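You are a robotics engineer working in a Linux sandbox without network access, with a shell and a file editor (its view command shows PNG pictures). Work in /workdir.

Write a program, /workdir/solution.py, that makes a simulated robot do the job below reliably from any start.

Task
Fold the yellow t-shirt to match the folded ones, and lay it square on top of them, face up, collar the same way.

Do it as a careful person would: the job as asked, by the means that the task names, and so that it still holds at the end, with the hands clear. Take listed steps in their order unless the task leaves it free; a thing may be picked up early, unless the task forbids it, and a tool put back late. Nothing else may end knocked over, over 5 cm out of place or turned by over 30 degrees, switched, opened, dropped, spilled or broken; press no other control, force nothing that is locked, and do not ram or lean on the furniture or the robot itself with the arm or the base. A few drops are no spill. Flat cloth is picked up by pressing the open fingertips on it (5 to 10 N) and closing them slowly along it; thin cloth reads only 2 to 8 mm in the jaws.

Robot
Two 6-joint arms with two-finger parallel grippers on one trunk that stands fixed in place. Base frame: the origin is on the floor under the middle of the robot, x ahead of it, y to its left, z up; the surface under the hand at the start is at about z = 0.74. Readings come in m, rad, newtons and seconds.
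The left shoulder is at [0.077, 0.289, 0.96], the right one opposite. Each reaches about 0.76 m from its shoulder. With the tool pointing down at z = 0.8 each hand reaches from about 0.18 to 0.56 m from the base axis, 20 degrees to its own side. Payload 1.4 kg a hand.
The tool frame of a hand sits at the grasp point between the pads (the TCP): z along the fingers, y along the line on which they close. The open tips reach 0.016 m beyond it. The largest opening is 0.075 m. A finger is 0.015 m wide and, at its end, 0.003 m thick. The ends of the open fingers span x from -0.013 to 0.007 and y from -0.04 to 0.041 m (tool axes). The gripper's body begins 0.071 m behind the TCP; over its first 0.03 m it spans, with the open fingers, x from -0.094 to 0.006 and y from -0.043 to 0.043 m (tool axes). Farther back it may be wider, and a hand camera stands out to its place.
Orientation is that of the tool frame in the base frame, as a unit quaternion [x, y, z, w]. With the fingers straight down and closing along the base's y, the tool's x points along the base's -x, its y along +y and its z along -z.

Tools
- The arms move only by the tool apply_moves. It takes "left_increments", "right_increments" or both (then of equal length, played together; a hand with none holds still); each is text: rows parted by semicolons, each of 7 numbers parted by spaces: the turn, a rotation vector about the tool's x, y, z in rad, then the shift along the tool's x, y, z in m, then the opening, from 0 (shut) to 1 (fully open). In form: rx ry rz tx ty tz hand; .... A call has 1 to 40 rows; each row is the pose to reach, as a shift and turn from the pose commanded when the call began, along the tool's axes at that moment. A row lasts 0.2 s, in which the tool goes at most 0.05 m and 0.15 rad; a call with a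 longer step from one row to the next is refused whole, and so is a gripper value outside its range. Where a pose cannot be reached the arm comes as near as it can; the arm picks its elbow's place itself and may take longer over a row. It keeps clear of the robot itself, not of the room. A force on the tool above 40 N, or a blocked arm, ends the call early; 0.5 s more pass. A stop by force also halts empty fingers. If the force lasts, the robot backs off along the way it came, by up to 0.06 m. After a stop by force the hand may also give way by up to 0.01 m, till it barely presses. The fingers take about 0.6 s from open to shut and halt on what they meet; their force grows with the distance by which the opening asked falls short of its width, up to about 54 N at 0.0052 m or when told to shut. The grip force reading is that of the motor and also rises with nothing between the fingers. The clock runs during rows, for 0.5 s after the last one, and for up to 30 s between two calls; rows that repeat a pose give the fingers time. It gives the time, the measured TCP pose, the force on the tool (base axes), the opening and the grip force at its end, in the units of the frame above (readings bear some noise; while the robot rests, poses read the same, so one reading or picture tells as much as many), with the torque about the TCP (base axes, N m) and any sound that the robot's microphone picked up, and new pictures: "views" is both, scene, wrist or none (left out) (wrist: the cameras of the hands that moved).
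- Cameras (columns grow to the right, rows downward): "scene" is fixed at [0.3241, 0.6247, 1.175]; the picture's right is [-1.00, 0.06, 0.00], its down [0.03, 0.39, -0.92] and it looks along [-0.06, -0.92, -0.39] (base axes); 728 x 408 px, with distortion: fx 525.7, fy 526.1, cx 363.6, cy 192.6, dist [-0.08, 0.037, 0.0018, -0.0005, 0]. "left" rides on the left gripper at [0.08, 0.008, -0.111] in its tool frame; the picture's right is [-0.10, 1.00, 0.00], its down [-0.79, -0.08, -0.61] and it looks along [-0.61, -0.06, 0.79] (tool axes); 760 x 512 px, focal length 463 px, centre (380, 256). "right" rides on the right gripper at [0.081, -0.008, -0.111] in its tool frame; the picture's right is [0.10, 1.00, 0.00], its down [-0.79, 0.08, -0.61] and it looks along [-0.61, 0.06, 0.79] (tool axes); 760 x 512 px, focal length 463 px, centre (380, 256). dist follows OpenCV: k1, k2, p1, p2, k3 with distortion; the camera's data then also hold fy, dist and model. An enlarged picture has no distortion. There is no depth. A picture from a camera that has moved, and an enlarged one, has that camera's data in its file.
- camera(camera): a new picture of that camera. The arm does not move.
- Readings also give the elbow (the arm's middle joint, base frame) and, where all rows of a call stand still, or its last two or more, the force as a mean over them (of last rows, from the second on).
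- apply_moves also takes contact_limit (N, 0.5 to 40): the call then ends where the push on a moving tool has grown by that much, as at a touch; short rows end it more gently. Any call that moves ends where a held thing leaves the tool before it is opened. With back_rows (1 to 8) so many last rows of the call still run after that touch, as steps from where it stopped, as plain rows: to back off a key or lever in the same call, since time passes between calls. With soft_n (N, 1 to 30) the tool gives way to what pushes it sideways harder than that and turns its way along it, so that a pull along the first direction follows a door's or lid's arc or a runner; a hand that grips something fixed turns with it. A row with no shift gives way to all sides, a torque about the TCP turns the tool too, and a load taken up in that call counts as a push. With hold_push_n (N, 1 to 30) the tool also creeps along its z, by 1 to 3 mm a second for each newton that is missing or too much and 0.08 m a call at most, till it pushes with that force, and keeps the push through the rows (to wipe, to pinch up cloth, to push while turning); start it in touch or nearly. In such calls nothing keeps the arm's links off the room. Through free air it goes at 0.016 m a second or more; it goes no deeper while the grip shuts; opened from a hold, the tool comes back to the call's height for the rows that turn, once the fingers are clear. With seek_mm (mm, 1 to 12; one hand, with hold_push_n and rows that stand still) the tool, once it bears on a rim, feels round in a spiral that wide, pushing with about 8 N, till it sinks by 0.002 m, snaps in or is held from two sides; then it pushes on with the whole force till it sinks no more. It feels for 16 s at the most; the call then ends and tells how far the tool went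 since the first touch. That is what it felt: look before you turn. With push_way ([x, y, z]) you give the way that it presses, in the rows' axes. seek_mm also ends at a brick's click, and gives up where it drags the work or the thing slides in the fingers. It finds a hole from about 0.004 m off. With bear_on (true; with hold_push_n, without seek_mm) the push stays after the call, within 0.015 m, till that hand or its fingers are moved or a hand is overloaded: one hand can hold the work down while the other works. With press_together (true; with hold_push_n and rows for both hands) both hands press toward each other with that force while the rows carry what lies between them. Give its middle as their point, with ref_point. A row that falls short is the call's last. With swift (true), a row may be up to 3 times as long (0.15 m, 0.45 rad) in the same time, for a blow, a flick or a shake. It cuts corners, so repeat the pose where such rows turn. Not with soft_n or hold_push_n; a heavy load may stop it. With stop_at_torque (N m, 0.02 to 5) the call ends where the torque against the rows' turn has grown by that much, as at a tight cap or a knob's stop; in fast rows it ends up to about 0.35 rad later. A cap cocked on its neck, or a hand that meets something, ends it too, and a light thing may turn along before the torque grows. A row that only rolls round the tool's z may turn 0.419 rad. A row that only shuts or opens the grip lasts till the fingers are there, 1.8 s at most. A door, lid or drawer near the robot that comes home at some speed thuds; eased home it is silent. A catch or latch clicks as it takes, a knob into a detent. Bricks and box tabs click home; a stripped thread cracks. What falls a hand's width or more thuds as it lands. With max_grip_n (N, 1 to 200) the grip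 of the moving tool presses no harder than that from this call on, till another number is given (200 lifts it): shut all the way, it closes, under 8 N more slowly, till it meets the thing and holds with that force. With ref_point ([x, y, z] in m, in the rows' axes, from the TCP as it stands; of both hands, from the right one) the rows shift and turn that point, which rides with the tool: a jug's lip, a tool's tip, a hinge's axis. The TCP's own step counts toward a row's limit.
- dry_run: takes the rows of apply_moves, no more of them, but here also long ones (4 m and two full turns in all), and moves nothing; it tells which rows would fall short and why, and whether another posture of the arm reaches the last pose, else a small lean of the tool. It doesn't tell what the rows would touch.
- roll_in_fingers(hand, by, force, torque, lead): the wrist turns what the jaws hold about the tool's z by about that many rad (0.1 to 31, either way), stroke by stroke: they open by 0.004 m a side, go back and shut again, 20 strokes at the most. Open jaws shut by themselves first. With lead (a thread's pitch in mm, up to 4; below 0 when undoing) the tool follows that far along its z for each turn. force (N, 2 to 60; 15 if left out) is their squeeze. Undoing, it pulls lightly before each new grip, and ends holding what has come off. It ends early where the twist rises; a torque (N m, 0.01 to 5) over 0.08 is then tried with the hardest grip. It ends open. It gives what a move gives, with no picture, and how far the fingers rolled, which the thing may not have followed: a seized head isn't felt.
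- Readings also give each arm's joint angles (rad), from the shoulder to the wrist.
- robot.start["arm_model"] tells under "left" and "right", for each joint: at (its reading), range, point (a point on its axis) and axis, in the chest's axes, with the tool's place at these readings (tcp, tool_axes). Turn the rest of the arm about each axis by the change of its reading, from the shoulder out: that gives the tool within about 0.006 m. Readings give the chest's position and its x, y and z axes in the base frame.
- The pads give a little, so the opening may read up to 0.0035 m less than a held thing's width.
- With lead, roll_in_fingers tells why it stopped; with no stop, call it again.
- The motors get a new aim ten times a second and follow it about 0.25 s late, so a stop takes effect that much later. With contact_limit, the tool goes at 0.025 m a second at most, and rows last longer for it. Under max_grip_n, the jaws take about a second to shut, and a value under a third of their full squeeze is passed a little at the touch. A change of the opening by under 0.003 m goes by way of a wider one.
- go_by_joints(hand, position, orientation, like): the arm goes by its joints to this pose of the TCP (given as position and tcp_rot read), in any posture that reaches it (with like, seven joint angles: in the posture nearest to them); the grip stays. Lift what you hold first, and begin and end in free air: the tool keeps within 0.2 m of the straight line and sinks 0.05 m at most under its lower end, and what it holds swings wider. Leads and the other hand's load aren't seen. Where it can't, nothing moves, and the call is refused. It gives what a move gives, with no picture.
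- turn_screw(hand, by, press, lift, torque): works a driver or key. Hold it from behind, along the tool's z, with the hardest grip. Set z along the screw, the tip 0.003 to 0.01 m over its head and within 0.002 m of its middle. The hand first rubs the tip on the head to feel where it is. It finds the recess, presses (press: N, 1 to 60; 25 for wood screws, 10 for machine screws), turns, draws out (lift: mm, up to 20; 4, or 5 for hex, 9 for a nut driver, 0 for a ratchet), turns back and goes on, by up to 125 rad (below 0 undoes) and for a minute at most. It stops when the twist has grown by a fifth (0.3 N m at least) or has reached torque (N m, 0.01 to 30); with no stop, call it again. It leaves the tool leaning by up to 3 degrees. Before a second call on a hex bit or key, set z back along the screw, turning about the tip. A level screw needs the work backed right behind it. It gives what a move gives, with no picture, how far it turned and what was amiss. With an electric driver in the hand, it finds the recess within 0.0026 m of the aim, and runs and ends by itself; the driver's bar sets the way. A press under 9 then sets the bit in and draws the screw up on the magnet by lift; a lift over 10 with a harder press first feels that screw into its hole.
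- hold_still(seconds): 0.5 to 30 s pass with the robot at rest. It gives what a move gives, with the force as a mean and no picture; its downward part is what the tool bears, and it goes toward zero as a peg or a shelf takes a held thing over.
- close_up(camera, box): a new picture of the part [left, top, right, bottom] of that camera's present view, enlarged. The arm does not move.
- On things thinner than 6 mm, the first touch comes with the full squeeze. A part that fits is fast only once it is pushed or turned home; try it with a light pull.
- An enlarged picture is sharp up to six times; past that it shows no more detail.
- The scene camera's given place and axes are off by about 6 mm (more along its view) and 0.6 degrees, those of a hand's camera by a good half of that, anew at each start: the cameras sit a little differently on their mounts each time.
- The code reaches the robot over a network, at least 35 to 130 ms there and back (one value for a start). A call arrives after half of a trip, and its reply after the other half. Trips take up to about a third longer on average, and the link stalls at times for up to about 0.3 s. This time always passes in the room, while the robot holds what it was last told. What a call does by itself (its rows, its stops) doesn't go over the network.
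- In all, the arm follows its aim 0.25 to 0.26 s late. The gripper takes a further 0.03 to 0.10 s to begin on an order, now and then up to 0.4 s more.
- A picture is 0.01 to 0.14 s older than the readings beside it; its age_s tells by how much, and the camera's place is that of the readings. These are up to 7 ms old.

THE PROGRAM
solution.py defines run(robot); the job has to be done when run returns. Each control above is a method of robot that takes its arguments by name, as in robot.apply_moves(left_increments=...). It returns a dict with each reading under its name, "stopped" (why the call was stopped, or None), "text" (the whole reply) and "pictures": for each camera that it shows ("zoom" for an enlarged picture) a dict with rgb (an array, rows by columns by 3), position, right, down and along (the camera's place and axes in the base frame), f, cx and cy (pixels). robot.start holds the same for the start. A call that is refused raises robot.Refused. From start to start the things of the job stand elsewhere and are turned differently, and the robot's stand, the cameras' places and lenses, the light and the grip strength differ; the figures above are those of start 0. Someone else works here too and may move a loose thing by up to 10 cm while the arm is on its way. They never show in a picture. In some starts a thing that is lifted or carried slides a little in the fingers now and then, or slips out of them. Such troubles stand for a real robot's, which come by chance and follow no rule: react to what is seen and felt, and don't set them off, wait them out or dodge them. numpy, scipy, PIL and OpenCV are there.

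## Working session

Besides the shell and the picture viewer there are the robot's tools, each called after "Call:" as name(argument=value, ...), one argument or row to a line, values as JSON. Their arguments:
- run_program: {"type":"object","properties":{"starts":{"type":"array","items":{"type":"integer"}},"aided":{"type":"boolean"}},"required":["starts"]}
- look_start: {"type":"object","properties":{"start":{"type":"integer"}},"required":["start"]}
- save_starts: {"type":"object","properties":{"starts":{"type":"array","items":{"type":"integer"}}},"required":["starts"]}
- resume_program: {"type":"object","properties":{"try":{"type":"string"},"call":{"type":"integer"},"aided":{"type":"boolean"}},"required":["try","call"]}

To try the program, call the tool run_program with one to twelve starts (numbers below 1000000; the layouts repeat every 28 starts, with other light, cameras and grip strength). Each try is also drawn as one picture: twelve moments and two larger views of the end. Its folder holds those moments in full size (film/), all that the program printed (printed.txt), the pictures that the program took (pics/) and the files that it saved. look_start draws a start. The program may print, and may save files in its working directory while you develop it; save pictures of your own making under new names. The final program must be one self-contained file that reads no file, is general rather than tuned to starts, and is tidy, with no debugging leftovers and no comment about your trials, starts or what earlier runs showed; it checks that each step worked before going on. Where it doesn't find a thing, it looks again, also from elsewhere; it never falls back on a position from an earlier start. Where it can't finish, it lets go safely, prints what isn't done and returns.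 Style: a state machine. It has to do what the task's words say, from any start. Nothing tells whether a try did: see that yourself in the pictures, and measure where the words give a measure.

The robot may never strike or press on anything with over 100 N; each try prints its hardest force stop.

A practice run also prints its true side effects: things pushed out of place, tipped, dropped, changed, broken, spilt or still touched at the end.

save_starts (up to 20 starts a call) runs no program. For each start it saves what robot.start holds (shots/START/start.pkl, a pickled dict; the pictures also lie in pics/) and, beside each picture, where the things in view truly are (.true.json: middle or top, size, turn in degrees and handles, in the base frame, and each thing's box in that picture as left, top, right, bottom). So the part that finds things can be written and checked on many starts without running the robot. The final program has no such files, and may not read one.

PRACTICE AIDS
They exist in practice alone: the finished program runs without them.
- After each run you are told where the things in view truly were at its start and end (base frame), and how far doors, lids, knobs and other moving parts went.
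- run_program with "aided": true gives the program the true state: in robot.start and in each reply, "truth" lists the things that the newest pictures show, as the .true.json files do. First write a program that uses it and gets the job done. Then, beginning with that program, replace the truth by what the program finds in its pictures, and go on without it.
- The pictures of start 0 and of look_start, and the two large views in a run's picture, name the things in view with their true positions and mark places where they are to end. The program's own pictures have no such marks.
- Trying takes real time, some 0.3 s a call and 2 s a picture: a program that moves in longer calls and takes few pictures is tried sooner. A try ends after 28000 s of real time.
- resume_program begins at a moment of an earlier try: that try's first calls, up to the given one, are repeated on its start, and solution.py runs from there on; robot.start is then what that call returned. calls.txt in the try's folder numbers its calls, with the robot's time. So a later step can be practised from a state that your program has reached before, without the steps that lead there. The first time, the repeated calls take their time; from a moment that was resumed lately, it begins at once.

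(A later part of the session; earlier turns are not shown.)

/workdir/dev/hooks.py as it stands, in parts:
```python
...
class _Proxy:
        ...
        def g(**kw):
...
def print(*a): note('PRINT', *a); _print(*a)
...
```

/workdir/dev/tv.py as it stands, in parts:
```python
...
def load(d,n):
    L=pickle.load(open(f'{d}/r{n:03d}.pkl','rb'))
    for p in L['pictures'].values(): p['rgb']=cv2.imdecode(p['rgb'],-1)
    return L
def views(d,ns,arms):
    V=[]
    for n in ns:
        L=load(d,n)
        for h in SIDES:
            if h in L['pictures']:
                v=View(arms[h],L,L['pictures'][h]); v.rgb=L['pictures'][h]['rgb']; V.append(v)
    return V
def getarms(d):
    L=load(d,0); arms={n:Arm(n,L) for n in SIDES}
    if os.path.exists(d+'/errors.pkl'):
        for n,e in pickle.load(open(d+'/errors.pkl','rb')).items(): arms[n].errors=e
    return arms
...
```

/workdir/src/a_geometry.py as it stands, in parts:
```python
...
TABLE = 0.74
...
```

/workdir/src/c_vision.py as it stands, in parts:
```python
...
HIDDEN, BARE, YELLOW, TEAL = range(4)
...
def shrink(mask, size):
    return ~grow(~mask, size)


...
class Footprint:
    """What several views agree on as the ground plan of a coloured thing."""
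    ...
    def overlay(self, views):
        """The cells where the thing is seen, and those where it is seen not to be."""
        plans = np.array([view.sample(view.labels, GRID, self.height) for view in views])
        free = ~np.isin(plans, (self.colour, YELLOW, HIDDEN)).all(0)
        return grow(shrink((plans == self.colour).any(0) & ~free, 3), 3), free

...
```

Call:
run_program(
  starts=[2016,2017,2019,2020,2023,2026,2030,2031,2033,2036,2040,2041],
  aided=true,
)

```text
start 2016: the program ran to its end; ended at 141 s after 80 calls; force stops 0; side effects: none; picture: runs/017_start2016/film.png
truly, at the start (base frame, m): yellow t-shirt middle [0.452, -0.015, 0.742]; folded teal t-shirt middle [0.318, 0.391, 0.771], turned -85.0 degrees; folded orange t-shirt middle [0.331, 0.399, 0.75], turned -88.0 degrees
truly, at the end (base frame, m): yellow t-shirt middle [0.282, 0.383, 0.796]; folded teal t-shirt middle [0.319, 0.392, 0.771], turned -85.0 degrees; folded orange t-shirt middle [0.331, 0.399, 0.75], turned -88.0 degrees
Done: the shirt lies folded on the stack.

start 2017: the program ran to its end; ended at 110 s after 64 calls; force stops 0; side effects: none; picture: runs/017_start2017/film.png
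truly, at the start (base frame, m): yellow t-shirt middle [0.421, 0.025, 0.742]; folded teal t-shirt middle [0.306, 0.423, 0.771], turned -92.0 degrees; folded orange t-shirt middle [0.316, 0.424, 0.75], turned -95.0 degrees
truly, at the end (base frame, m): yellow t-shirt middle [0.303, 0.411, 0.798]; folded teal t-shirt middle [0.306, 0.423, 0.771], turned -92.0 degrees; folded orange t-shirt middle [0.316, 0.424, 0.75], turned -95.0 degrees
Done: the shirt lies folded on the stack.

start 2019: the program ran to its end; ended at 147 s after 80 calls; force stops 0; side effects: none; picture: runs/017_start2019/film.png
truly, at the start (base frame, m): yellow t-shirt middle [0.428, 0.002, 0.742]; folded teal t-shirt middle [0.454, 0.387, 0.771], turned -79.0 degrees; folded orange t-shirt middle [0.464, 0.399, 0.75], turned -81.0 degrees
truly, at the end (base frame, m): yellow t-shirt middle [0.423, 0.38, 0.797]; folded teal t-shirt middle [0.454, 0.387, 0.771], turned -79.0 degrees; folded orange t-shirt middle [0.464, 0.399, 0.75], turned -81.0 degrees; door lever middle [0.722, 0.761, 1.021], turned to -0.0 degrees (shut 0.0, open 40.0)
truly, parts that move: door lever turns from 0 (shut) to 40 (open) degrees: -0 at the start, -0 to -0 on the way, -0 at the end
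Done: the shirt lies folded on the stack.

start 2020: the program ran to its end; ended at 108 s after 62 calls; force stops 0; side effects: none; picture: runs/017_start2020/film.png
truly, at the start (base frame, m): yellow t-shirt middle [0.46, -0.121, 0.742]; folded teal t-shirt middle [0.454, 0.327, 0.771], turned -87.0 degrees; folded orange t-shirt middle [0.464, 0.332, 0.75], turned -90.0 degrees
truly, at the end (base frame, m): yellow t-shirt middle [0.452, 0.339, 0.798]; folded teal t-shirt middle [0.454, 0.327, 0.771], turned -87.0 degrees; folded orange t-shirt middle [0.464, 0.332, 0.75], turned -90.0 degrees
Done: the shirt lies folded on the stack.

start 2023: the program ran to its end; ended at 111 s after 64 calls; force stops 0; side effects: none; picture: runs/017_start2023/film.png
truly, at the start (base frame, m): yellow t-shirt middle [0.444, 0.011, 0.742]; folded teal t-shirt middle [0.344, 0.402, 0.771], turned -107.0 degrees; folded orange t-shirt middle [0.353, 0.404, 0.75], turned -110.0 degrees
truly, at the end (base frame, m): yellow t-shirt middle [0.341, 0.395, 0.799]; folded teal t-shirt middle [0.344, 0.402, 0.771], turned -107.0 degrees; folded orange t-shirt middle [0.353, 0.404, 0.75], turned -110.0 degrees
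Done: the shirt lies folded on the stack.

start 2026: the program ran to its end; ended at 191 s after 115 calls; force stops 0; side effects: none; picture: runs/017_start2026/film.png
truly, at the start (base frame, m): yellow t-shirt middle [0.451, 0.027, 0.742]; folded teal t-shirt middle [0.291, 0.37, 0.771], turned -76.0 degrees; folded orange t-shirt middle [0.301, 0.382, 0.75], turned -79.0 degrees
truly, at the end (base frame, m): yellow t-shirt middle [0.451, 0.027, 0.742]; folded teal t-shirt middle [0.291, 0.37, 0.771], turned -76.0 degrees; folded orange t-shirt middle [0.301, 0.382, 0.75], turned -79.0 degrees
fold_sides: the shirt has been moved
fold_sides: the shirt has been moved
fold_sides: the shirt has been moved
fold_sides: the shirt has been moved
Not done: the shirt is neither folded nor on the stack.

start 2030: the program ran to its end; ended at 199 s after 115 calls; force stops 0; side effects: none; picture: runs/017_start2030/film.png
truly, at the start (base frame, m): yellow t-shirt middle [0.476, -0.121, 0.742]; folded teal t-shirt middle [0.349, 0.253, 0.771], turned -83.0 degrees; folded orange t-shirt middle [0.36, 0.262, 0.75], turned -86.0 degrees
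truly, at the end (base frame, m): yellow t-shirt middle [0.476, -0.121, 0.742]; folded teal t-shirt middle [0.349, 0.253, 0.771], turned -83.0 degrees; folded orange t-shirt middle [0.36, 0.262, 0.75], turned -86.0 degrees
fold_sides: the shirt has been moved
fold_sides: the shirt has been moved
fold_sides: the shirt has been moved
fold_sides: the shirt has been moved
Not done: the shirt is neither folded nor on the stack.

start 2031: the program ran to its end; ended at 139 s after 80 calls; force stops 0; side effects: none; picture: runs/017_start2031/film.png
truly, at the start (base frame, m): yellow t-shirt middle [0.41, 0.037, 0.742]; folded teal t-shirt middle [0.33, 0.395, 0.771], turned -67.0 degrees; folded orange t-shirt middle [0.338, 0.402, 0.75], turned -70.0 degrees
truly, at the end (base frame, m): yellow t-shirt middle [0.299, 0.385, 0.798]; folded teal t-shirt middle [0.33, 0.395, 0.771], turned -67.0 degrees; folded orange t-shirt middle [0.338, 0.402, 0.75], turned -70.0 degrees
Done: the shirt lies folded on the stack.

start 2033: the program ran to its end; ended at 114 s after 62 calls; force stops 0; side effects: none; picture: runs/017_start2033/film.png
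truly, at the start (base frame, m): yellow t-shirt middle [0.433, 0.01, 0.742]; folded teal t-shirt middle [0.457, 0.415, 0.771], turned -98.0 degrees; folded orange t-shirt middle [0.466, 0.411, 0.75], turned -101.0 degrees
truly, at the end (base frame, m): yellow t-shirt middle [0.45, 0.41, 0.798]; folded teal t-shirt middle [0.457, 0.415, 0.771], turned -98.0 degrees; folded orange t-shirt middle [0.466, 0.411, 0.75], turned -101.0 degrees; door lever middle [0.722, 0.761, 1.021], turned to -0.0 degrees (shut 0.0, open 40.0)
truly, parts that move: door lever turns from 0 (shut) to 40 (open) degrees: -0 at the start, -0 to -0 on the way, -0 at the end
Done: the shirt lies folded on the stack.

start 2036: the program ran to its end; ended at 196 s after 115 calls; force stops 0; side effects: none; picture: runs/017_start2036/film.png
truly, at the start (base frame, m): yellow t-shirt middle [0.44, -0.018, 0.742]; folded teal t-shirt middle [0.425, 0.396, 0.771], turned -69.0 degrees; folded orange t-shirt middle [0.433, 0.405, 0.75], turned -72.0 degrees
truly, at the end (base frame, m): yellow t-shirt middle [0.44, -0.018, 0.742]; folded teal t-shirt middle [0.425, 0.396, 0.771], turned -69.0 degrees; folded orange t-shirt middle [0.433, 0.405, 0.75], turned -72.0 degrees
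fold_sides: the shirt has been moved
fold_sides: the shirt has been moved
fold_sides: the shirt has been moved
fold_sides: the shirt has been moved
Not done: the shirt is neither folded nor on the stack.

start 2040: the program ran to its end; ended at 203 s after 115 calls; force stops 0; side effects: none; picture: runs/017_start2040/film.png
truly, at the start (base frame, m): yellow t-shirt middle [0.488, -0.08, 0.742]; folded teal t-shirt middle [0.478, 0.343, 0.771], turned -89.0 degrees; folded orange t-shirt middle [0.488, 0.347, 0.75], turned -91.0 degrees
truly, at the end (base frame, m): yellow t-shirt middle [0.488, -0.08, 0.742]; folded teal t-shirt middle [0.478, 0.343, 0.771], turned -89.0 degrees; folded orange t-shirt middle [0.488, 0.347, 0.75], turned -91.0 degrees
fold_sides: the shirt has been moved
fold_sides: the shirt has been moved
fold_sides: the shirt has been moved
fold_sides: the shirt has been moved
Not done: the shirt is neither folded nor on the stack.

start 2041: the program ran to its end; ended at 200 s after 115 calls; force stops 0; side effects: none; picture: runs/017_start2041/film.png
truly, at the start (base frame, m): yellow t-shirt middle [0.489, -0.113, 0.742]; folded teal t-shirt middle [0.387, 0.331, 0.771], turned -92.0 degrees; folded orange t-shirt middle [0.397, 0.332, 0.75], turned -95.0 degrees
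truly, at the end (base frame, m): yellow t-shirt middle [0.489, -0.113, 0.742]; folded teal t-shirt middle [0.387, 0.331, 0.771], turned -92.0 degrees
fold_sides: the shirt has been moved
fold_sides: the shirt has been moved
fold_sides: the shirt has been moved
fold_sides: the shirt has been moved
Not done: the shirt is neither folded nor on the stack.
```

```bash
cd /workdir; grep -H "moved?\|likeness\|## measure\|## final" runs/017_*/out.txt | cut -c10-150; cat > dev/q11.py <<'EOF'
import sys
A=sys.argv[1:]; sys.argv=sys.argv[:1]
exec(open('/workdir/dev/tv.py').read().split("if __name__")[0])
T=[]
for s in A:
    d=f'/workdir/runs/017_start{s}'; arms=getarms(d)
    f=Footprint(views(d,range(6),arms),YELLOW,TABLE+0.003); W=views(d,[9],arms)
    found,free=f.overlay(W); im=np.zeros(found.shape+(3,),np.uint8); im[f.free]=(60,60,60); im[f.mask]=(0,150,150); im[free]+=np.uint8((100,0,0)); im[found]+=np.uint8((0,0,100))
    T.append(np.hstack([cv2.resize(im[::-1,::-1],(480,320))]+[cv2.resize(np.where((v.labels==BARE)[...,None],v.rgb//2+np.uint8((0,0,120)),v.rgb)[...,::-1],(480,320)) for v in W]))
cv2.imwrite('/workdir/dev/m.png',np.vstack(T))
EOF
python3 dev/q11.py 2026 2030 2036 2040
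```

```text
start2016/out.txt:## moved? shirt False 1.9 0.0
start2016/out.txt:## measure Patch(0.434 0.044 2.4deg L0.419 W0.160) over 0.4 calls [16, 17, 18, 19]
start2016/out.txt:## moved? stack False 0.0 0.0
start2016/out.txt:## moved? shirt False 0.0 0.0
start2016/out.txt:## final Patch(0.003 -0.005 0.2deg L0.210 W0.175) over 0.0 calls [29, 30, 31]
start2016/out.txt:## moved? stack False 0.0 0.0
start2016/out.txt:## likeness 0.6903
start2016/out.txt:## moved? shirt False 0.0 0.0
start2016/out.txt:## final Patch(-0.024 -0.007 -2.3deg L0.204 W0.172) over 0.0 calls [38, 39, 40]
start2016/out.txt:## moved? stack False 0.0 0.0
start2016/out.txt:## likeness 0.5469
start2017/out.txt:## moved? shirt False 0.2 0.0
start2017/out.txt:## measure Patch(0.396 0.052 2.2deg L0.424 W0.156) over 1.2 calls [16, 17, 18, 19]
start2017/out.txt:## moved? stack False 0.0 0.0
start2017/out.txt:## moved? shirt False 0.0 0.0
start2017/out.txt:## final Patch(0.011 -0.016 -1.3deg L0.204 W0.174) over 0.1 calls [30, 31, 32]
start2017/out.txt:## moved? stack False 0.9 0.0
start2017/out.txt:## likeness 0.7322
start2019/out.txt:## moved? shirt False 6.4 0.0
start2019/out.txt:## measure Patch(0.409 0.043 4.0deg L0.426 W0.158) over 0.4 calls [16, 17, 18, 19]
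start2019/out.txt:## moved? stack False 0.0 0.0
start2019/out.txt:## moved? shirt False 0.0 0.0
start2019/out.txt:## final Patch(0.008 0.002 -1.0deg L0.208 W0.175) over 0.0 calls [29, 30, 31]
start2019/out.txt:## moved? stack False 0.0 0.0
start2019/out.txt:## likeness 0.6627
start2019/out.txt:## moved? shirt False 0.0 0.0
start2019/out.txt:## final Patch(-0.014 -0.000 -1.2deg L0.199 W0.176) over 1.5 calls [38, 39, 40]
start2019/out.txt:## moved? stack False 0.0 0.0
start2019/out.txt:## likeness 0.4998
start2020/out.txt:## moved? shirt False 1.7 0.0
start2020/out.txt:## measure Patch(0.424 0.025 5.5deg L0.419 W0.166) over 0.6 calls [16, 17, 18, 19]
start2020/out.txt:## moved? stack False 0.0 0.0
start2020/out.txt:## moved? shirt False 0.0 0.0
start2020/out.txt:## final Patch(0.011 0.010 3.0deg L0.206 W0.171) over 0.6 calls [29, 30, 31]
start2020/out.txt:## moved? stack False 0.0 0.0
start2020/out.txt:## likeness 0.7828
start2023/out.txt:## moved? shirt False 0.0 0.0
start2023/out.txt:## measure Patch(0.420 0.048 6.0deg L0.425 W0.160) over 0.2 calls [16, 17, 18, 19]
start2023/out.txt:## moved? stack False 0.0 0.0
start2023/out.txt:## moved? shirt False 0.0 0.0
start2023/out.txt:## final Patch(0.014 -0.008 3.0deg L0.208 W0.164) over 1.3 calls [30, 31, 32]
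start2023/out.txt:## moved? stack False 0.6 0.0
start2023/out.txt:## likeness 0.7403
start2026/out.txt:## moved? shirt True 21.5 0.0
start2026/out.txt:## moved? shirt True 19.7 0.0
start2026/out.txt:## moved? shirt True 20.4 0.0
start2026/out.txt:## moved? shirt True 21.1 0.0
start2030/out.txt:## moved? shirt True 21.0 0.0
start2030/out.txt:## moved? shirt True 21.5 0.0
start2030/out.txt:## moved? shirt True 21.8 0.0
start2030/out.txt:## moved? shirt True 21.2 0.0
start2031/out.txt:## moved? shirt False 14.9 0.0
start2031/out.txt:## measure Patch(0.394 0.045 2.6deg L0.420 W0.161) over 7.6 calls [16, 17, 18, 19]
start2031/out.txt:## moved? stack False 0.0 0.0
start2031/out.txt:## moved? shirt False 0.0 0.0
start2031/out.txt:## final Patch(0.014 0.009 6.0deg L0.202 W0.181) over 5.7 calls [29, 30, 31]
start2031/out.txt:## moved? stack False 0.2 0.0
start2031/out.txt:## likeness 0.5226
start2031/out.txt:## moved? shirt False 0.0 0.0
start2031/out.txt:## final Patch(-0.014 0.007 4.8deg L0.223 W0.181) over 2.8 calls [38, 39, 40]
start2031/out.txt:## moved? stack False 0.0 0.0
start2031/out.txt:## likeness 0.4570
start2033/out.txt:## moved? shirt False 1.3 0.0
start2033/out.txt:## measure Patch(0.407 0.043 -0.6deg L0.423 W0.162) over 0.1 calls [16, 17, 18, 19]
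start2033/out.txt:## moved? stack False 0.0 0.0
start2033/out.txt:## moved? shirt False 0.0 0.0
start2033/out.txt:## final Patch(0.008 -0.005 1.0deg L0.205 W0.162) over 0.0 calls [29, 30, 31]
start2033/out.txt:## moved? stack False 0.0 0.0
start2033/out.txt:## likeness 0.7181
start2036/out.txt:## moved? shirt True 17.4 0.0
start2036/out.txt:## moved? shirt True 20.6 0.0
start2036/out.txt:## moved? shirt True 21.1 0.0
start2036/out.txt:## moved? shirt True 21.8 0.0
start2040/out.txt:## moved? shirt True 23.8 0.0
start2040/out.txt:## moved? shirt True 22.1 0.0
start2040/out.txt:## moved? shirt True 21.5 0.0
start2040/out.txt:## moved? shirt True 22.0 0.0
start2041/out.txt:## moved? shirt True 29.2 0.0
start2041/out.txt:## moved? shirt True 30.4 0.0
start2041/out.txt:## moved? shirt True 30.1 0.0
start2041/out.txt:## moved? shirt True 29.6 0.0
```

View /workdir/dev/m.png

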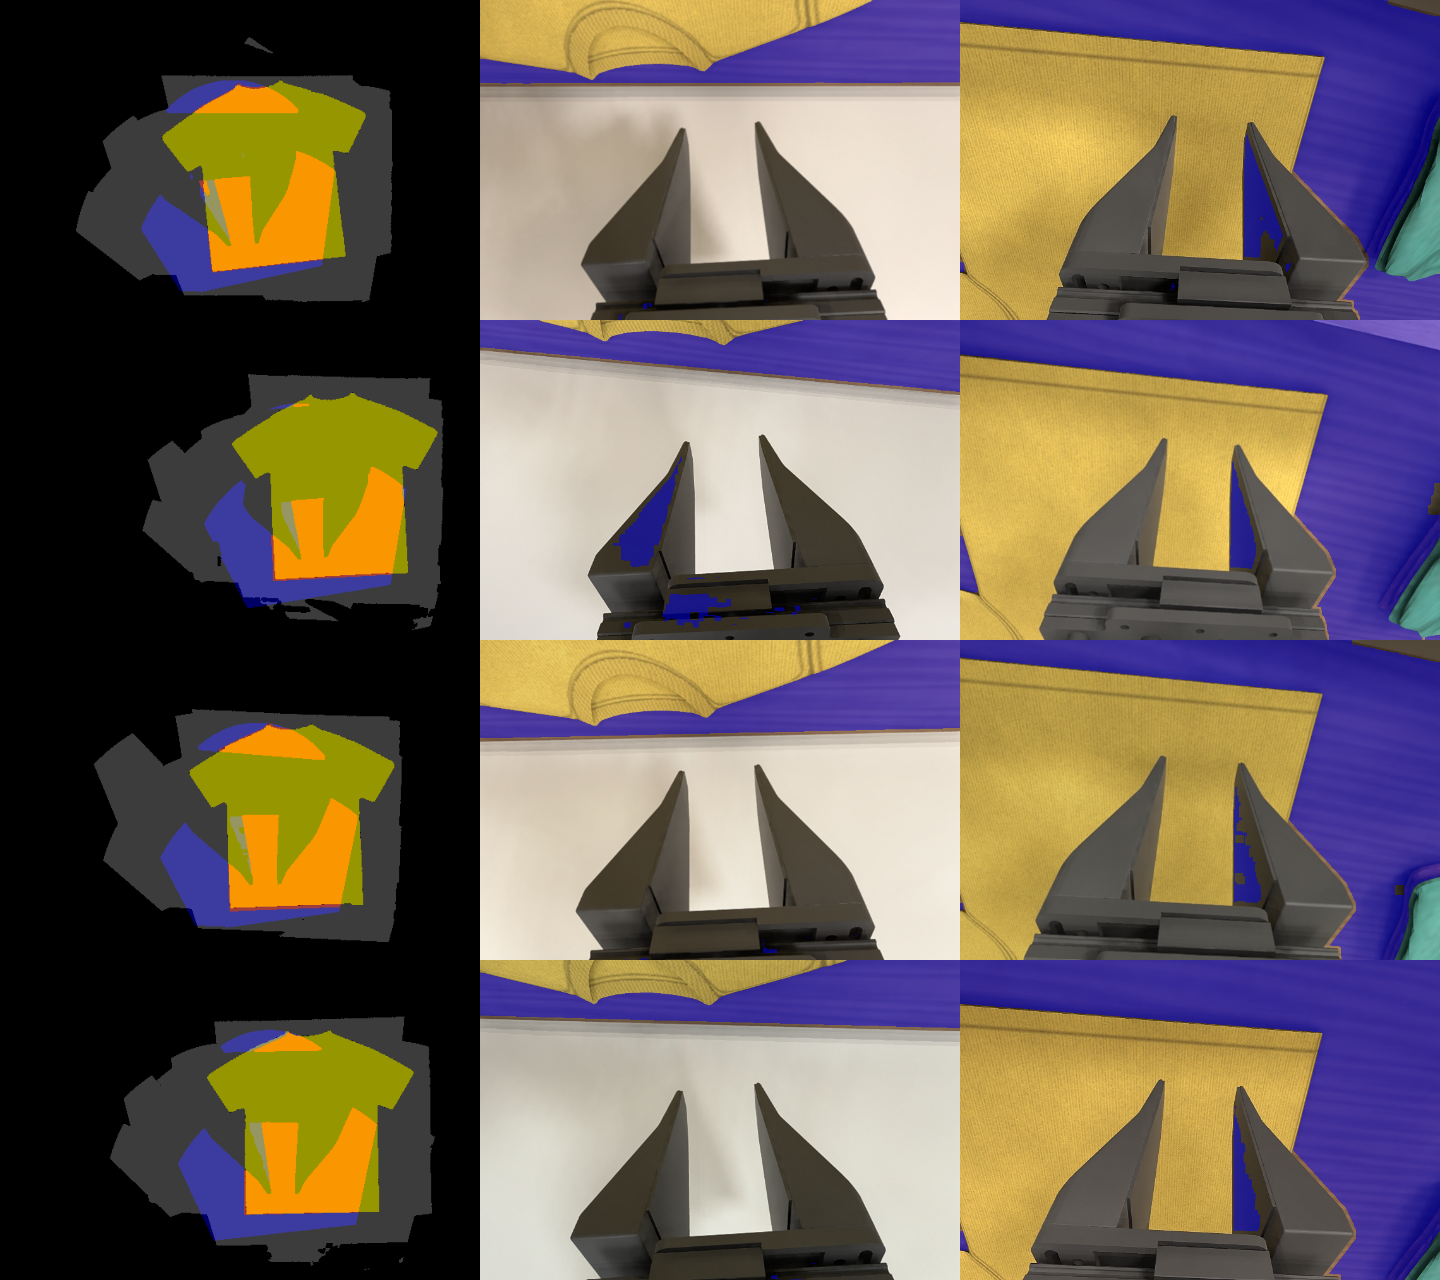

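```bash
cd /workdir && cat > dev/q12.py <<'EOF'
import sys
sys.argv=sys.argv[:1]
exec(open('/workdir/dev/tv.py').read().split("if __name__")[0])
def tints(rgb):
    t=-np.diff(np.log(cv2.GaussianBlur(rgb.astype(np.float32),(3,3),0)+2)); g=(np.abs(t-0.045)<0.2).all(-1)&(rgb.max(-1)<140); g[:-100]=False
    return t-np.median(t[g],axis=0)
H={k:np.zeros((150,100)) for k in('table','finger','yellow')}
def add(k,t): H[k]+=np.histogram2d(t[:,1],t[:,0],(150,100),((-0.2,1.3),(-0.2,0.8)))[0]
for d in sorted(glob.glob('/workdir/runs/017_*')):
    arms=getarms(d); V=views(d,range(6),arms); f=Footprint(V,YELLOW,TABLE+0.003)
    ns=[int(p[-7:-4]) for p in sorted(glob.glob(d+'/r*.pkl'))][:34]
    tb=[];fg=[]
    for n in ns:
        for v in views(d,[n],arms):
            t=tints(v.rgb); b=shrink(v.labels==BARE,5); top=b.copy(); top[170:]=False; add('table',t[top]); tb.append(t[top][::50]); add('yellow',t[shrink(v.labels==YELLOW,5)])
            if n==9 and v.arm.name=='right':
                m=np.zeros_like(b); m[260:400,455:490]=True; add('finger',t[m&b]); fg=t[m&b]
    tb=np.vstack(tb); print(d[-4:],'table red',np.percentile(tb[:,0],[1,5,50,95]).round(2),'green',np.percentile(tb[:,1],[1,5,50,95]).round(2),'finger',len(fg),*([np.percentile(fg[:,0],[5,50,99]).round(2),np.percentile(fg[:,1],[5,50,99]).round(2)] if len(fg) else []))
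im=np.stack([np.log1p(H[k])/np.log1p(H[k].max()) for k in H],-1); cv2.imwrite('/workdir/dev/m.png',cv2.resize((im*255).astype(np.uint8),None,fx=5,fy=5,interpolation=0))
EOF
python3 dev/q12.py; python3 dev/tv.py 017 2016 2019 2031 2017 2020 2023 2033
```

```text
2016 table red [0.14 0.17 0.23 0.26] green [0.17 0.21 0.28 0.32] finger 0
2017 table red [0.14 0.16 0.23 0.26] green [0.17 0.2  0.28 0.32] finger 0
2019 table red [0.15 0.17 0.22 0.26] green [0.18 0.21 0.28 0.33] finger 14 [0.1  0.11 0.12] [0.27 0.27 0.28]
2020 table red [0.14 0.16 0.22 0.25] green [0.13 0.16 0.25 0.3 ] finger 0
2023 table red [0.14 0.16 0.22 0.25] green [0.15 0.18 0.27 0.31] finger 0
2026 table red [0.14 0.17 0.22 0.25] green [0.15 0.18 0.27 0.31] finger 3609 [0.1  0.12 0.14] [0.34 0.37 0.42]
2030 table red [0.14 0.17 0.23 0.25] green [0.17 0.2  0.28 0.32] finger 607 [0.1  0.11 0.13] [0.29 0.32 0.36]
2031 table red [0.14 0.16 0.23 0.26] green [0.17 0.19 0.28 0.32] finger 34 [0.09 0.11 0.12] [0.28 0.29 0.31]
2033 table red [0.15 0.17 0.23 0.26] green [0.17 0.19 0.28 0.32] finger 0
2036 table red [0.14 0.16 0.21 0.25] green [0.15 0.18 0.27 0.31] finger 637 [0.09 0.1  0.12] [0.28 0.3  0.32]
2040 table red [0.15 0.18 0.23 0.25] green [0.17 0.19 0.27 0.31] finger 390 [0.09 0.11 0.12] [0.29 0.31 0.34]
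2041 table red [0.14 0.17 0.22 0.25] green [0.16 0.19 0.27 0.31] finger 137 [0.1  0.11 0.12] [0.3  0.32 0.35]
```

View /workdir/dev/m.png

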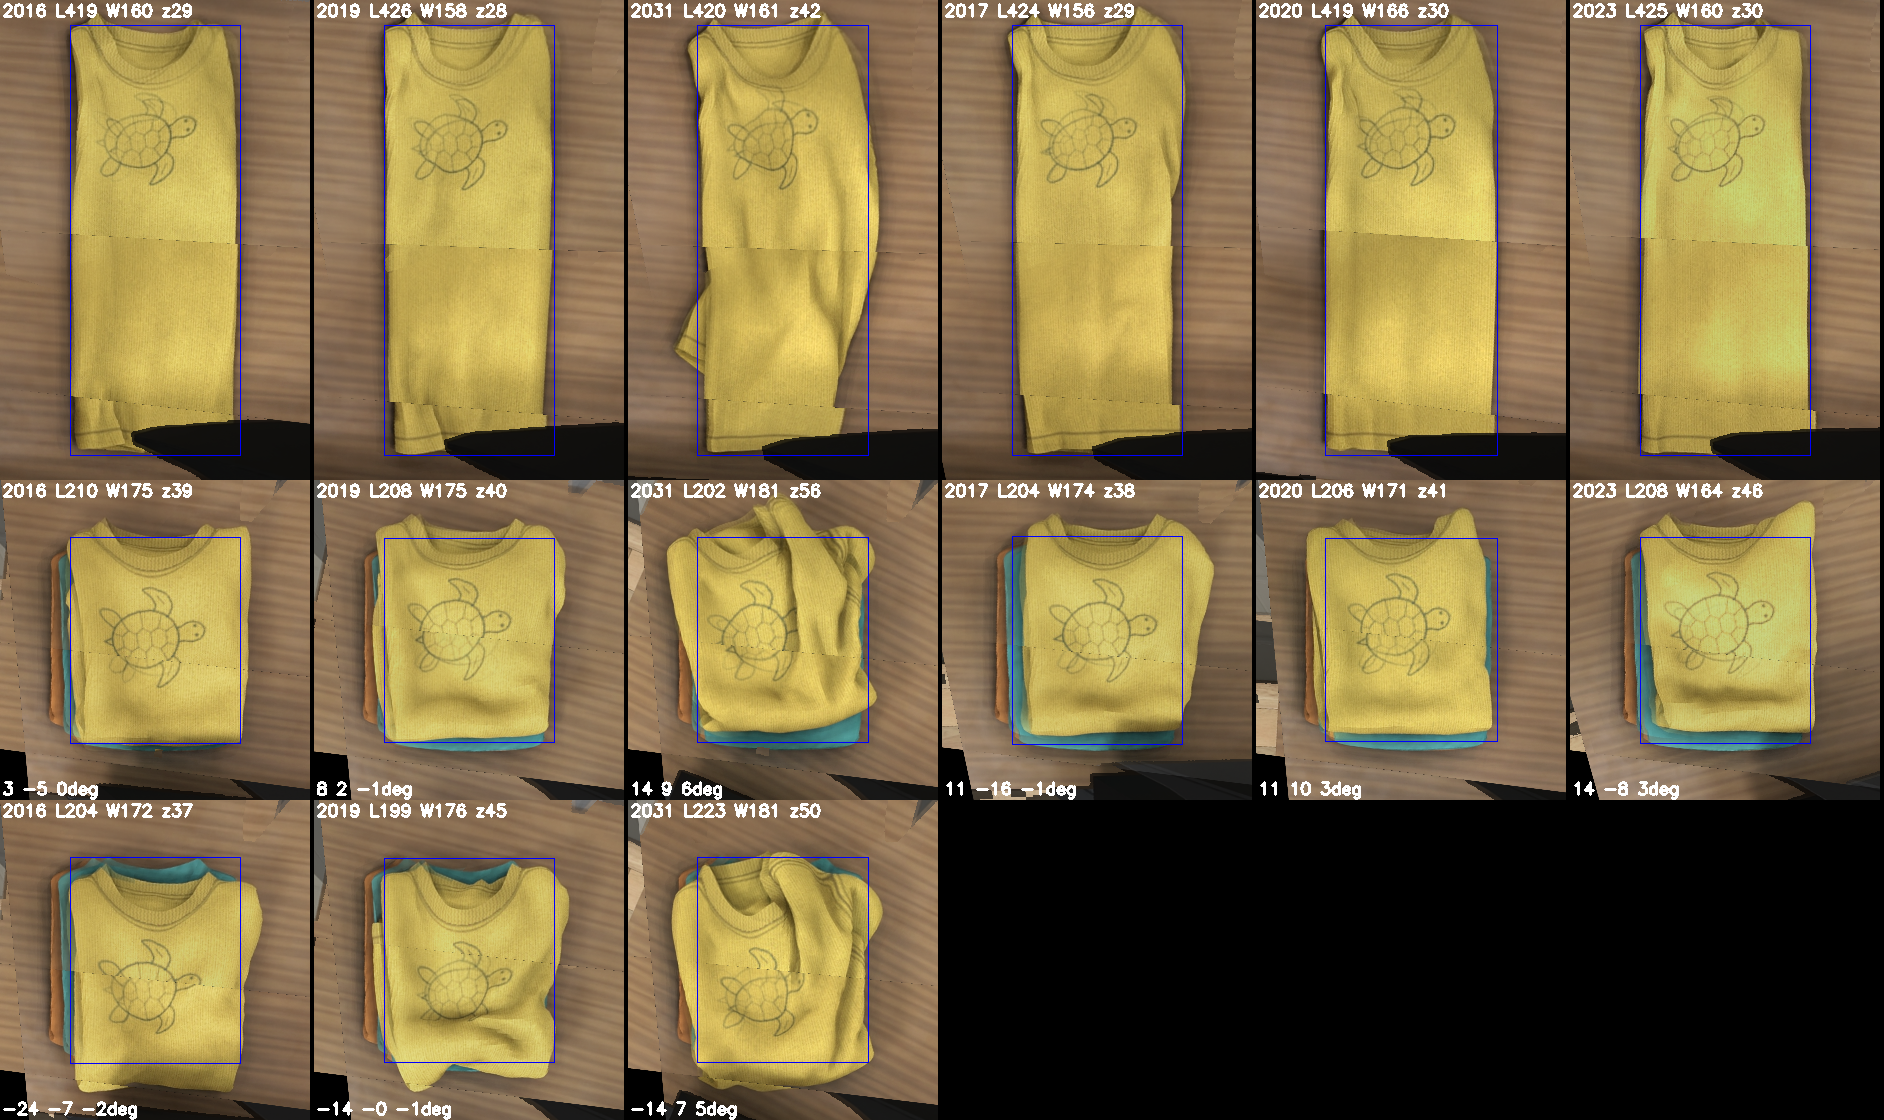

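```bash
cd /workdir && for s in 2031 2016 2023; do grep -v "truth\|look/travel" runs/017_start$s/out.txt | head -36 | cut -c1-160; done; grep -h -A1 "press_and_close" runs/017_*/out.txt | grep tip | cut -c1-120 | head -0
```

```text
## shirt Patch(0.174 0.020 3.3deg L0.000 W0.000) [-0.2  0.1  0.  -0.2  0.4  0.6 -0.2  0.1  0.1] [-0.  -0.1  0.3  0.5 -0.8  0.   0.2 -0.1 -0. ]
## shirt Patch(0.178 0.018 4.6deg L0.000 W0.000) [-0.1  0.7 -0.1 -0.2  0.5  1.9 -2.3  0.7 -2.7] [-0.2  0.9  0.  -0.5 -0.7 -1.5 -0.1 -0.3 -2.2]
## stack Patch(0.321 0.392 23.9deg L0.205 W0.171) over 0.0 calls [6, 7, 8]
[9 fold_sides/travel] t=31.8 real=6 
## moved? shirt False 14.9 0.0
[10 fold_sides/press_and_close] t=33.9 real=1 
   l tip [0.554 0.121 0.774] ang [ 4. 28. -1.] F [0.9 0.7 3.1] w 0.0350 gf 0
   r tip [0.202 0.095 0.769] ang [  4. -13.   0.] F [ 0.4 -0.2  2.9] w 0.0351 gf 0
[11 fold_sides/press_and_close] t=35.7 real=10 
   l tip [0.55  0.124 0.739] ang [12. 29.  0.] F [-5.3  3.  11.2] w 0.0350 gf 0
   r tip [0.197 0.099 0.741] ang [  9. -24.   1.] F [-5.4 -8.2 12.1] w 0.0351 gf 0
[12 fold_sides/press_and_close] t=37.5 real=20 
   l tip [0.551 0.124 0.739] ang [13. 29.  0.] F [-4.2  3.  12.1] w 0.0028 gf 38
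   r tip [0.197 0.096 0.741] ang [ 10. -24.   0.] F [-1.1 -3.3 10.5] w 0.0028 gf 12
[13 fold_sides/carry] t=47.1 real=248 
   l tip [0.544 0.13  0.747] ang [ 6. 21.  4.] F [ 7.4 -4.4 -1.1] w 0.0027 gf 37
   r tip [0.203 0.105 0.754] ang [  4. -15.   5.] F [-2.5 -6.9  0.4] w 0.0022 gf 11
[14 fold_sides/let_go] t=49.5 real=42 
   l tip [0.553 0.133 0.829] ang [ 5. 26.  2.] F [ 1.   0.3 -2. ] w 0.0349 gf 0
   r tip [0.198 0.103 0.83 ] ang [  3. -17.   6.] F [-0.8  1.  -2.2] w 0.0354 gf 0
[15 inspect/travel] t=53.1 real=3 
## measure Patch(0.394 0.045 2.6deg L0.420 W0.161) over 7.6 calls [16, 17, 18, 19]
## moved? stack False 0.0 0.0
[23 lay_on_stack/travel] t=79.9 real=6 
## moved? shirt False 0.0 0.0
[24 lay_on_stack/press_and_close] t=81.7 real=2 
   l tip [0.385 0.048 0.774] ang [-87.   1.  -1.] F [-6.3  6.1  0.5] w 0.0748 gf 0
[25 lay_on_stack/press_and_close] t=83.3 real=18 
   l tip [0.388 0.04  0.741] ang [-88.  -0.  -1.] F [-6.9  6.9  9.7] w 0.0748 gf 0
[26 lay_on_stack/press_and_close] t=85.9 real=45 
   l tip [0.388 0.039 0.742] ang [-88.  -0.  -0.] F [-4.2  4.3  9.2] w 0.0083 gf 51
[27 lay_on_stack/carry] t=96.0 real=187 
   l tip [0.26  0.367 0.8  ] ang [-67.  -1.  -2.] F [4.4 3.  0.7] w 0.0082 gf 50
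[28 lay_on_stack/let_go] t=98.1 real=31 
   l tip [0.26  0.364 0.881] ang [-65.   0.   0.] F [-0.5  0.3 -2.8] w 0.0402 gf 0
## final Patch(0.014 0.009 6.0deg L0.202 W0.181) over 5.7 calls [29, 30, 31]
## shirt Patch(0.216 -0.021 2.4deg L0.000 W0.000) [ 0.2 -0.4 -0.4  0.3  0.4  0.2  0.2 -0.3 -0.3] [-0.   0.2 -0.1  0.2 -0.4  0.7 -0.2  0.3 -0.2]
## shirt Patch(0.225 -0.024 2.1deg L0.000 W0.000) [ 0.8  0.7 -1.  -0.5  1.8  0.4  4.3 -3.1 -4.3] [-0.5  1.3 -1.2  0.4 -0.1  0.6 -0.1 -0.2 -2.8]
## stack Patch(0.317 0.390 5.4deg L0.206 W0.170) over 0.0 calls [6, 7, 8]
[9 fold_sides/travel] t=33.1 real=6 
## moved? shirt False 1.9 0.0
[10 fold_sides/press_and_close] t=35.2 real=1 
   l tip [0.603 0.062 0.776] ang [ 1. 31. -1.] F [0.6 0.2 2.6] w 0.0351 gf 0
   r tip [0.249 0.05  0.771] ang [  1. -12.   1.] F [2.4 0.  2.5] w 0.0350 gf 0
[11 fold_sides/press_and_close] t=36.8 real=12 
   l tip [0.604 0.064 0.744] ang [ 1. 31.  0.] F [-2.3  1.2 10.3] w 0.0351 gf 0
   r tip [0.247 0.047 0.741] ang [  1. -12.  -1.] F [-2.8 -7.1 10. ] w 0.0349 gf 0
[12 fold_sides/press_and_close] t=38.6 real=58 
   l tip [0.604 0.064 0.743] ang [ 1. 32.  0.] F [-3.2  2.4 11.4] w 0.0031 gf 54
   r tip [0.247 0.049 0.74 ] ang [  1. -12.  -0.] F [-1.4 -4.4 11.4] w 0.0057 gf 6
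[13 fold_sides/carry] t=48.3 real=226 
   l tip [0.596 0.126 0.759] ang [ 3. 24.  0.] F [ 2.3 -1.1  0.9] w 0.0028 gf 54
   r tip [0.244 0.104 0.757] ang [  2. -11.   8.] F [-4.5 -6.9  0.8] w 0.0031 gf 54
[14 fold_sides/let_go] t=50.7 real=41 
   l tip [0.599 0.125 0.827] ang [ 2. 27. -1.] F [-1.3  1.1 -2.6] w 0.0349 gf 0
   r tip [0.25  0.114 0.828] ang [  1. -10.  10.] F [-0.2  0.4 -1.2] w 0.0349 gf 0
[15 inspect/travel] t=54.4 real=5 
## measure Patch(0.434 0.044 2.4deg L0.419 W0.160) over 0.4 calls [16, 17, 18, 19]
## moved? stack False 0.0 0.0
[23 lay_on_stack/travel] t=81.6 real=4 
## moved? shirt False 0.0 0.0
[24 lay_on_stack/press_and_close] t=83.2 real=1 
   l tip [0.423 0.053 0.774] ang [-88.  -0.  -1.] F [-6.9  6.7  0.9] w 0.0747 gf 0
[25 lay_on_stack/press_and_close] t=85.0 real=13 
   l tip [0.432 0.044 0.742] ang [-88.   1.   0.] F [-0.3  1.6  9. ] w 0.0747 gf 0
[26 lay_on_stack/press_and_close] t=87.6 real=41 
   l tip [0.435 0.044 0.742] ang [-87.   1.   1.] F [-7.8  6.6  7.7] w 0.0067 gf 31
[27 lay_on_stack/carry] t=97.6 real=162 
   l tip [0.244 0.383 0.799] ang [-85.   0.  -3.] F [ 5.4 -2.1  0.2] w 0.0064 gf 30
[28 lay_on_stack/let_go] t=99.9 real=34 
   l tip [0.25  0.384 0.88 ] ang [-85.  -0.   0.] F [-0.6  0.5 -2.9] w 0.0406 gf 0
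## final Patch(0.003 -0.005 0.2deg L0.210 W0.175) over 0.0 calls [29, 30, 31]
## shirt Patch(0.205 -0.014 6.0deg L0.000 W0.000) [ 0.   0.2  0.4  1.1  0.8 -0.7 -0.1  0.1 -0.1] [ 0.2  0.1  0.1 -1.1  0.5 -1.   0.1 -0.1  0.4]
## shirt Patch(0.214 -0.012 6.5deg L0.000 W0.000) [-0.2  1.2 -0.3  1.1  1.2 -0.6 -0.6  1.1 -2.7] [ 0.8  0.9 -0.1 -1.8  0.7 -1.  -3.4 -2.8 -1.6]
## stack Patch(0.331 0.409 -15.9deg L0.206 W0.170) over 0.0 calls [6, 7, 8]
[9 fold_sides/travel] t=32.9 real=8 
## moved? shirt False 0.0 0.0
[10 fold_sides/press_and_close] t=35.1 real=2 
   l tip [0.576 0.11  0.762] ang [ 6. 27.  0.] F [-11.8   6.9   0.6] w 0.0351 gf 0
   r tip [0.234 0.062 0.768] ang [  7. -14.  -0.] F [-1.1 -1.3  1.3] w 0.0351 gf 0
[11 fold_sides/press_and_close] t=36.7 real=21 
   l tip [0.581 0.103 0.738] ang [ 7. 28.  0.] F [-7.6  4.3  7.7] w 0.0351 gf 0
   r tip [0.234 0.065 0.737] ang [  7. -13.   0.] F [ 0.4 -0.8  8.9] w 0.0351 gf 0
[12 fold_sides/press_and_close] t=38.7 real=71 
   l tip [0.581 0.102 0.738] ang [ 7. 28.  0.] F [-10.9   5.3   8.2] w 0.0033 gf 21
   r tip [0.234 0.065 0.737] ang [  7. -13.   0.] F [3.2 2.3 9.3] w 0.0031 gf 54
[13 fold_sides/carry] t=48.0 real=230 
   l tip [0.576 0.139 0.751] ang [ 8. 21.  4.] F [ 7.8 -4.2 -0.3] w 0.0033 gf 20
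   r tip [0.226 0.092 0.758] ang [  6. -11.   5.] F [-6.2 -9.6  2.3] w 0.0030 gf 55
[14 fold_sides/let_go] t=50.5 real=23 
   l tip [0.579 0.138 0.827] ang [ 7. 24.  2.] F [-1.4 -0.5 -2. ] w 0.0352 gf 0
   r tip [0.229 0.096 0.828] ang [  5. -10.   7.] F [ 0.1  0.5 -3. ] w 0.0353 gf 0
[15 inspect/travel] t=53.9 real=2 
## measure Patch(0.420 0.048 6.0deg L0.425 W0.160) over 0.2 calls [16, 17, 18, 19]
## moved? stack False 0.0 0.0
[23 lay_on_stack/travel] t=81.6 real=4 
## moved? shirt False 0.0 0.0
[24 lay_on_stack/press_and_close] t=83.3 real=1 
   l tip [0.41  0.054 0.777] ang [-85.  -0.   0.] F [-4.3  4.1  1.6] w 0.0748 gf 0
[25 lay_on_stack/press_and_close] t=85.1 real=15 
   l tip [0.412 0.051 0.737] ang [-84.  -0.  -0.] F [-5.7  5.2  7.4] w 0.0748 gf 0
[26 lay_on_stack/press_and_close] t=86.0 real=12 
   l tip [0.411 0.051 0.737] ang [-84.  -0.  -0.] F [-3.7  3.8  9.3] w 0.0748 gf 0
[27 lay_on_stack/press_and_close] t=88.8 real=55 
   l tip [0.412 0.051 0.737] ang [-84.  -0.  -0.] F [-5.1  3.5  9.6] w 0.0064 gf 39
[28 lay_on_stack/carry] t=98.1 real=151 
   l tip [0.265 0.423 0.795] ang [-99. -10.  -7.] F [ 3.9 -1.3  0.2] w 0.0061 gf 38
[29 lay_on_stack/let_go] t=100.4 real=50 
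```

View /workdir/runs/017_start2031/film.png

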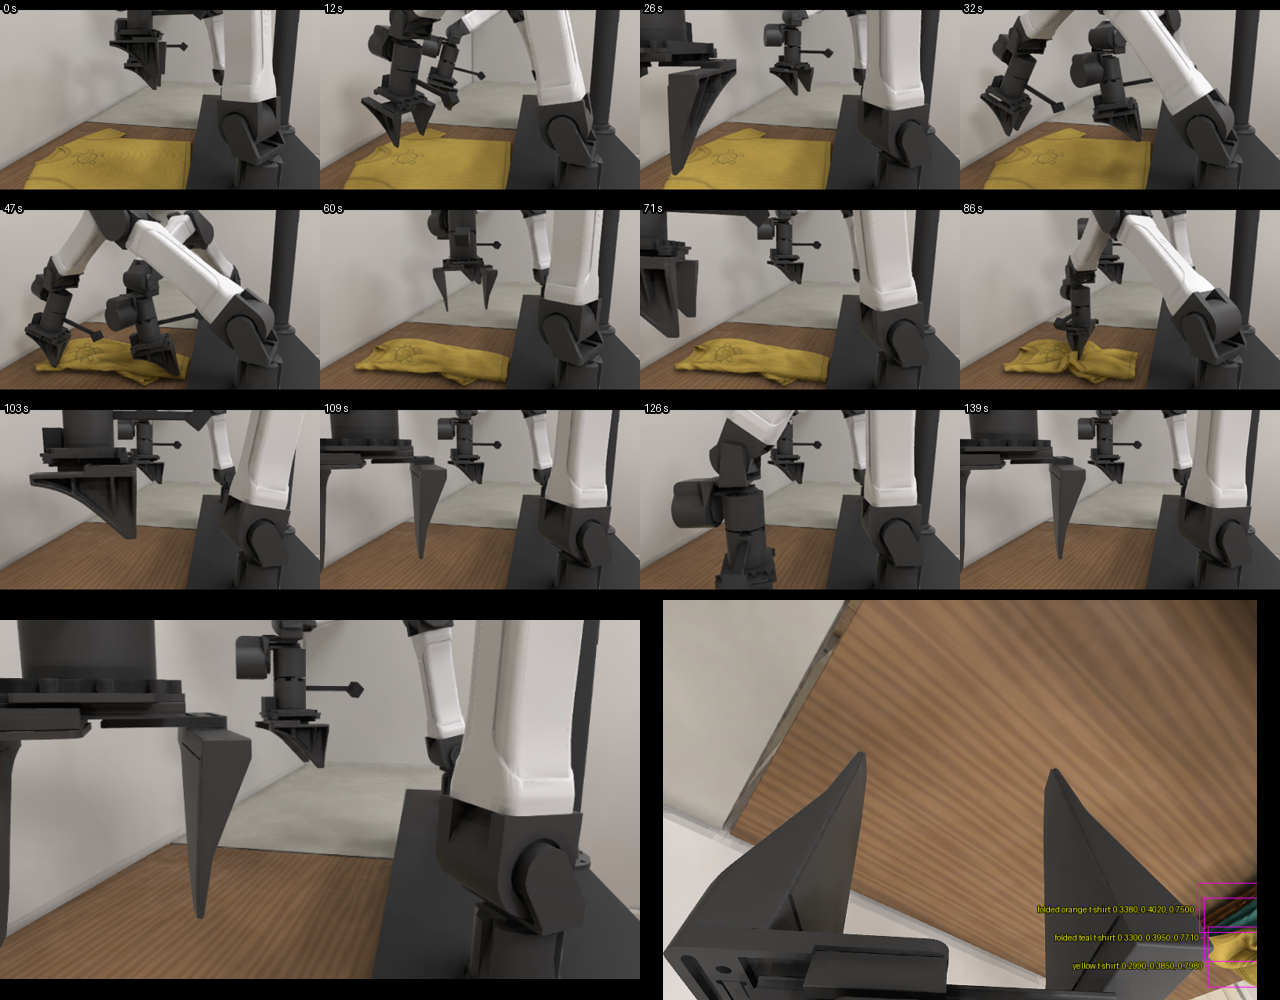

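```bash
cd /workdir && cat > dev/q13.py <<'EOF'
import glob,re,numpy as np,pickle
TR=pickle.load(open('/workdir/dev/truth.pkl','rb')); R=[]
for d in sorted(glob.glob('/workdir/runs/01[1-9]_*')+glob.glob('/workdir/runs/02*')):
    t=open(d+'/out.txt').read(); s=int(d.split('start')[1])
    m=re.search(r'## measure Patch\((\S+) (\S+) (\S+)deg L(\S+) W(\S+)\) (.*)',t)
    tips=re.findall(r'\[\d+ fold_sides/(\w+)\][^\n]*\n(?:   T[^\n]*\n)*   l tip \[([^\]]*)\][^\n]*\n   r tip \[([^\]]*)\]',t)
    if not m or not tips: continue
    D={k:np.linalg.norm(np.array(a.split(),float)-np.array(b.split(),float)) for k,a,b in tips[:5]}
    p=D.get('pinch',D.get('press_and_close'))
    if p and 'carry' in D: R.append((TR[s%28][0][0],d[14:],s%28,(p-D['carry'])*1000,m[4],m[5],m[6][:14]))
for r in sorted(R): print('%.3f %s lay%d slack %.0f L%s W%s %s'%r)
EOF
python3 dev/q13.py
```

```text
0.179 012_start1023 lay15 slack 11 L0.414 W0.162 0.0140 0.9673 
0.179 017_start2031 lay15 slack 13 L0.420 W0.161 over 7.6 calls
0.190 012_start1009 lay1 slack 7 L0.422 W0.165 0.0050 0.9646 
0.190 015_start421 lay1 slack 11 L0.417 W0.168 0.0069 0.9663 
0.190 015_start449 lay1 slack 5 L0.424 W0.168 0.0056 0.9636 
0.190 015_start477 lay1 slack 9 L0.421 W0.155 0.0032 0.9442 
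0.190 017_start2017 lay1 slack 10 L0.424 W0.156 over 1.2 calls
0.198 012_start1011 lay3 slack 19 L0.421 W0.168 0.0031 0.9783 
0.198 017_start2019 lay3 slack 17 L0.426 W0.158 over 0.4 calls
0.202 012_start1025 lay17 slack 9 L0.423 W0.167 0.0046 1.0000 
0.202 017_start2033 lay17 slack 8 L0.423 W0.162 over 0.1 calls
0.210 012_start1028 lay20 slack 12 L0.415 W0.171 0.0042 0.9764 
0.214 012_start1015 lay7 slack 9 L0.418 W0.168 0.0044 0.9742 
0.214 015_start427 lay7 slack 7 L0.414 W0.169 0.0057 0.9766 
0.214 015_start455 lay7 slack 5 L0.420 W0.170 0.0038 0.9688 
0.214 015_start483 lay7 slack 8 L0.419 W0.159 0.0049 0.9641 
0.214 017_start2023 lay7 slack -4 L0.425 W0.160 over 0.2 calls
0.215 012_start1024 lay16 slack 3 L0.422 W0.169 0.0039 1.0000 
0.221 012_start1008 lay0 slack 9 L0.421 W0.170 0.0049 0.9459 
0.221 012_start1018 lay10 slack -1 L0.418 W0.175 0.0028 0.9771 
0.221 015_start430 lay10 slack 5 L0.416 W0.175 0.0065 0.9755 
0.221 015_start458 lay10 slack 5 L0.415 W0.172 0.0040 0.9670 
0.221 015_start486 lay10 slack -3 L0.423 W0.164 0.0033 0.9585 
0.221 017_start2016 lay0 slack 5 L0.419 W0.160 over 0.4 calls
0.229 012_start1012 lay4 slack 9 L0.419 W0.168 0.0035 1.0000 
0.229 017_start2020 lay4 slack 6 L0.419 W0.166 over 0.6 calls
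0.245 012_start1022 lay14 slack 4 L0.407 W0.164 0.0042 0.9556 
0.245 015_start434 lay14 slack 7 L0.413 W0.146 0.0322 1.0000 
0.245 015_start462 lay14 slack -4 L0.422 W0.177 0.0042 1.0000 
0.245 015_start490 lay14 slack 1 L0.423 W0.162 0.0038 0.9547 
0.257 012_start1032 lay24 slack 7 L0.408 W0.162 0.0074 0.9791 
0.258 011_start109 lay25 slack 1 L0.426 W0.173 0.0050 0.9628 
0.258 011_start221 lay25 slack 1 L0.422 W0.176 0.0045 0.9637 
0.258 011_start25 lay25 slack -2 L0.421 W0.174 0.0060 0.9654 
0.258 011_start333 lay25 slack 1 L0.421 W0.168 0.0046 0.9577 
0.258 014_start361 lay25 slack 8 L0.417 W0.165 0.0054 0.9437 
0.258 014_start389 lay25 slack -1 L0.419 W0.172 0.0045 1.0000 
0.258 014_start417 lay25 slack 7 L0.421 W0.173 0.0057 0.9514 
0.258 014_start445 lay25 slack 3 L0.423 W0.165 0.0045 0.9561 
0.258 014_start501 lay25 slack 5 L0.423 W0.164 0.0049 0.9556 
0.258 014_start529 lay25 slack -2 L0.419 W0.169 0.0059 0.9482 
0.258 014_start557 lay25 slack -2 L0.420 W0.176 0.0042 0.9466 
0.258 014_start585 lay25 slack 5 L0.421 W0.168 0.0050 0.9478 
0.258 014_start613 lay25 slack 2 L0.413 W0.170 0.0062 0.9601 
0.258 014_start641 lay25 slack 6 L0.419 W0.171 0.0047 0.9660 
0.258 014_start669 lay25 slack 4 L0.426 W0.175 0.0048 0.9513 
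```

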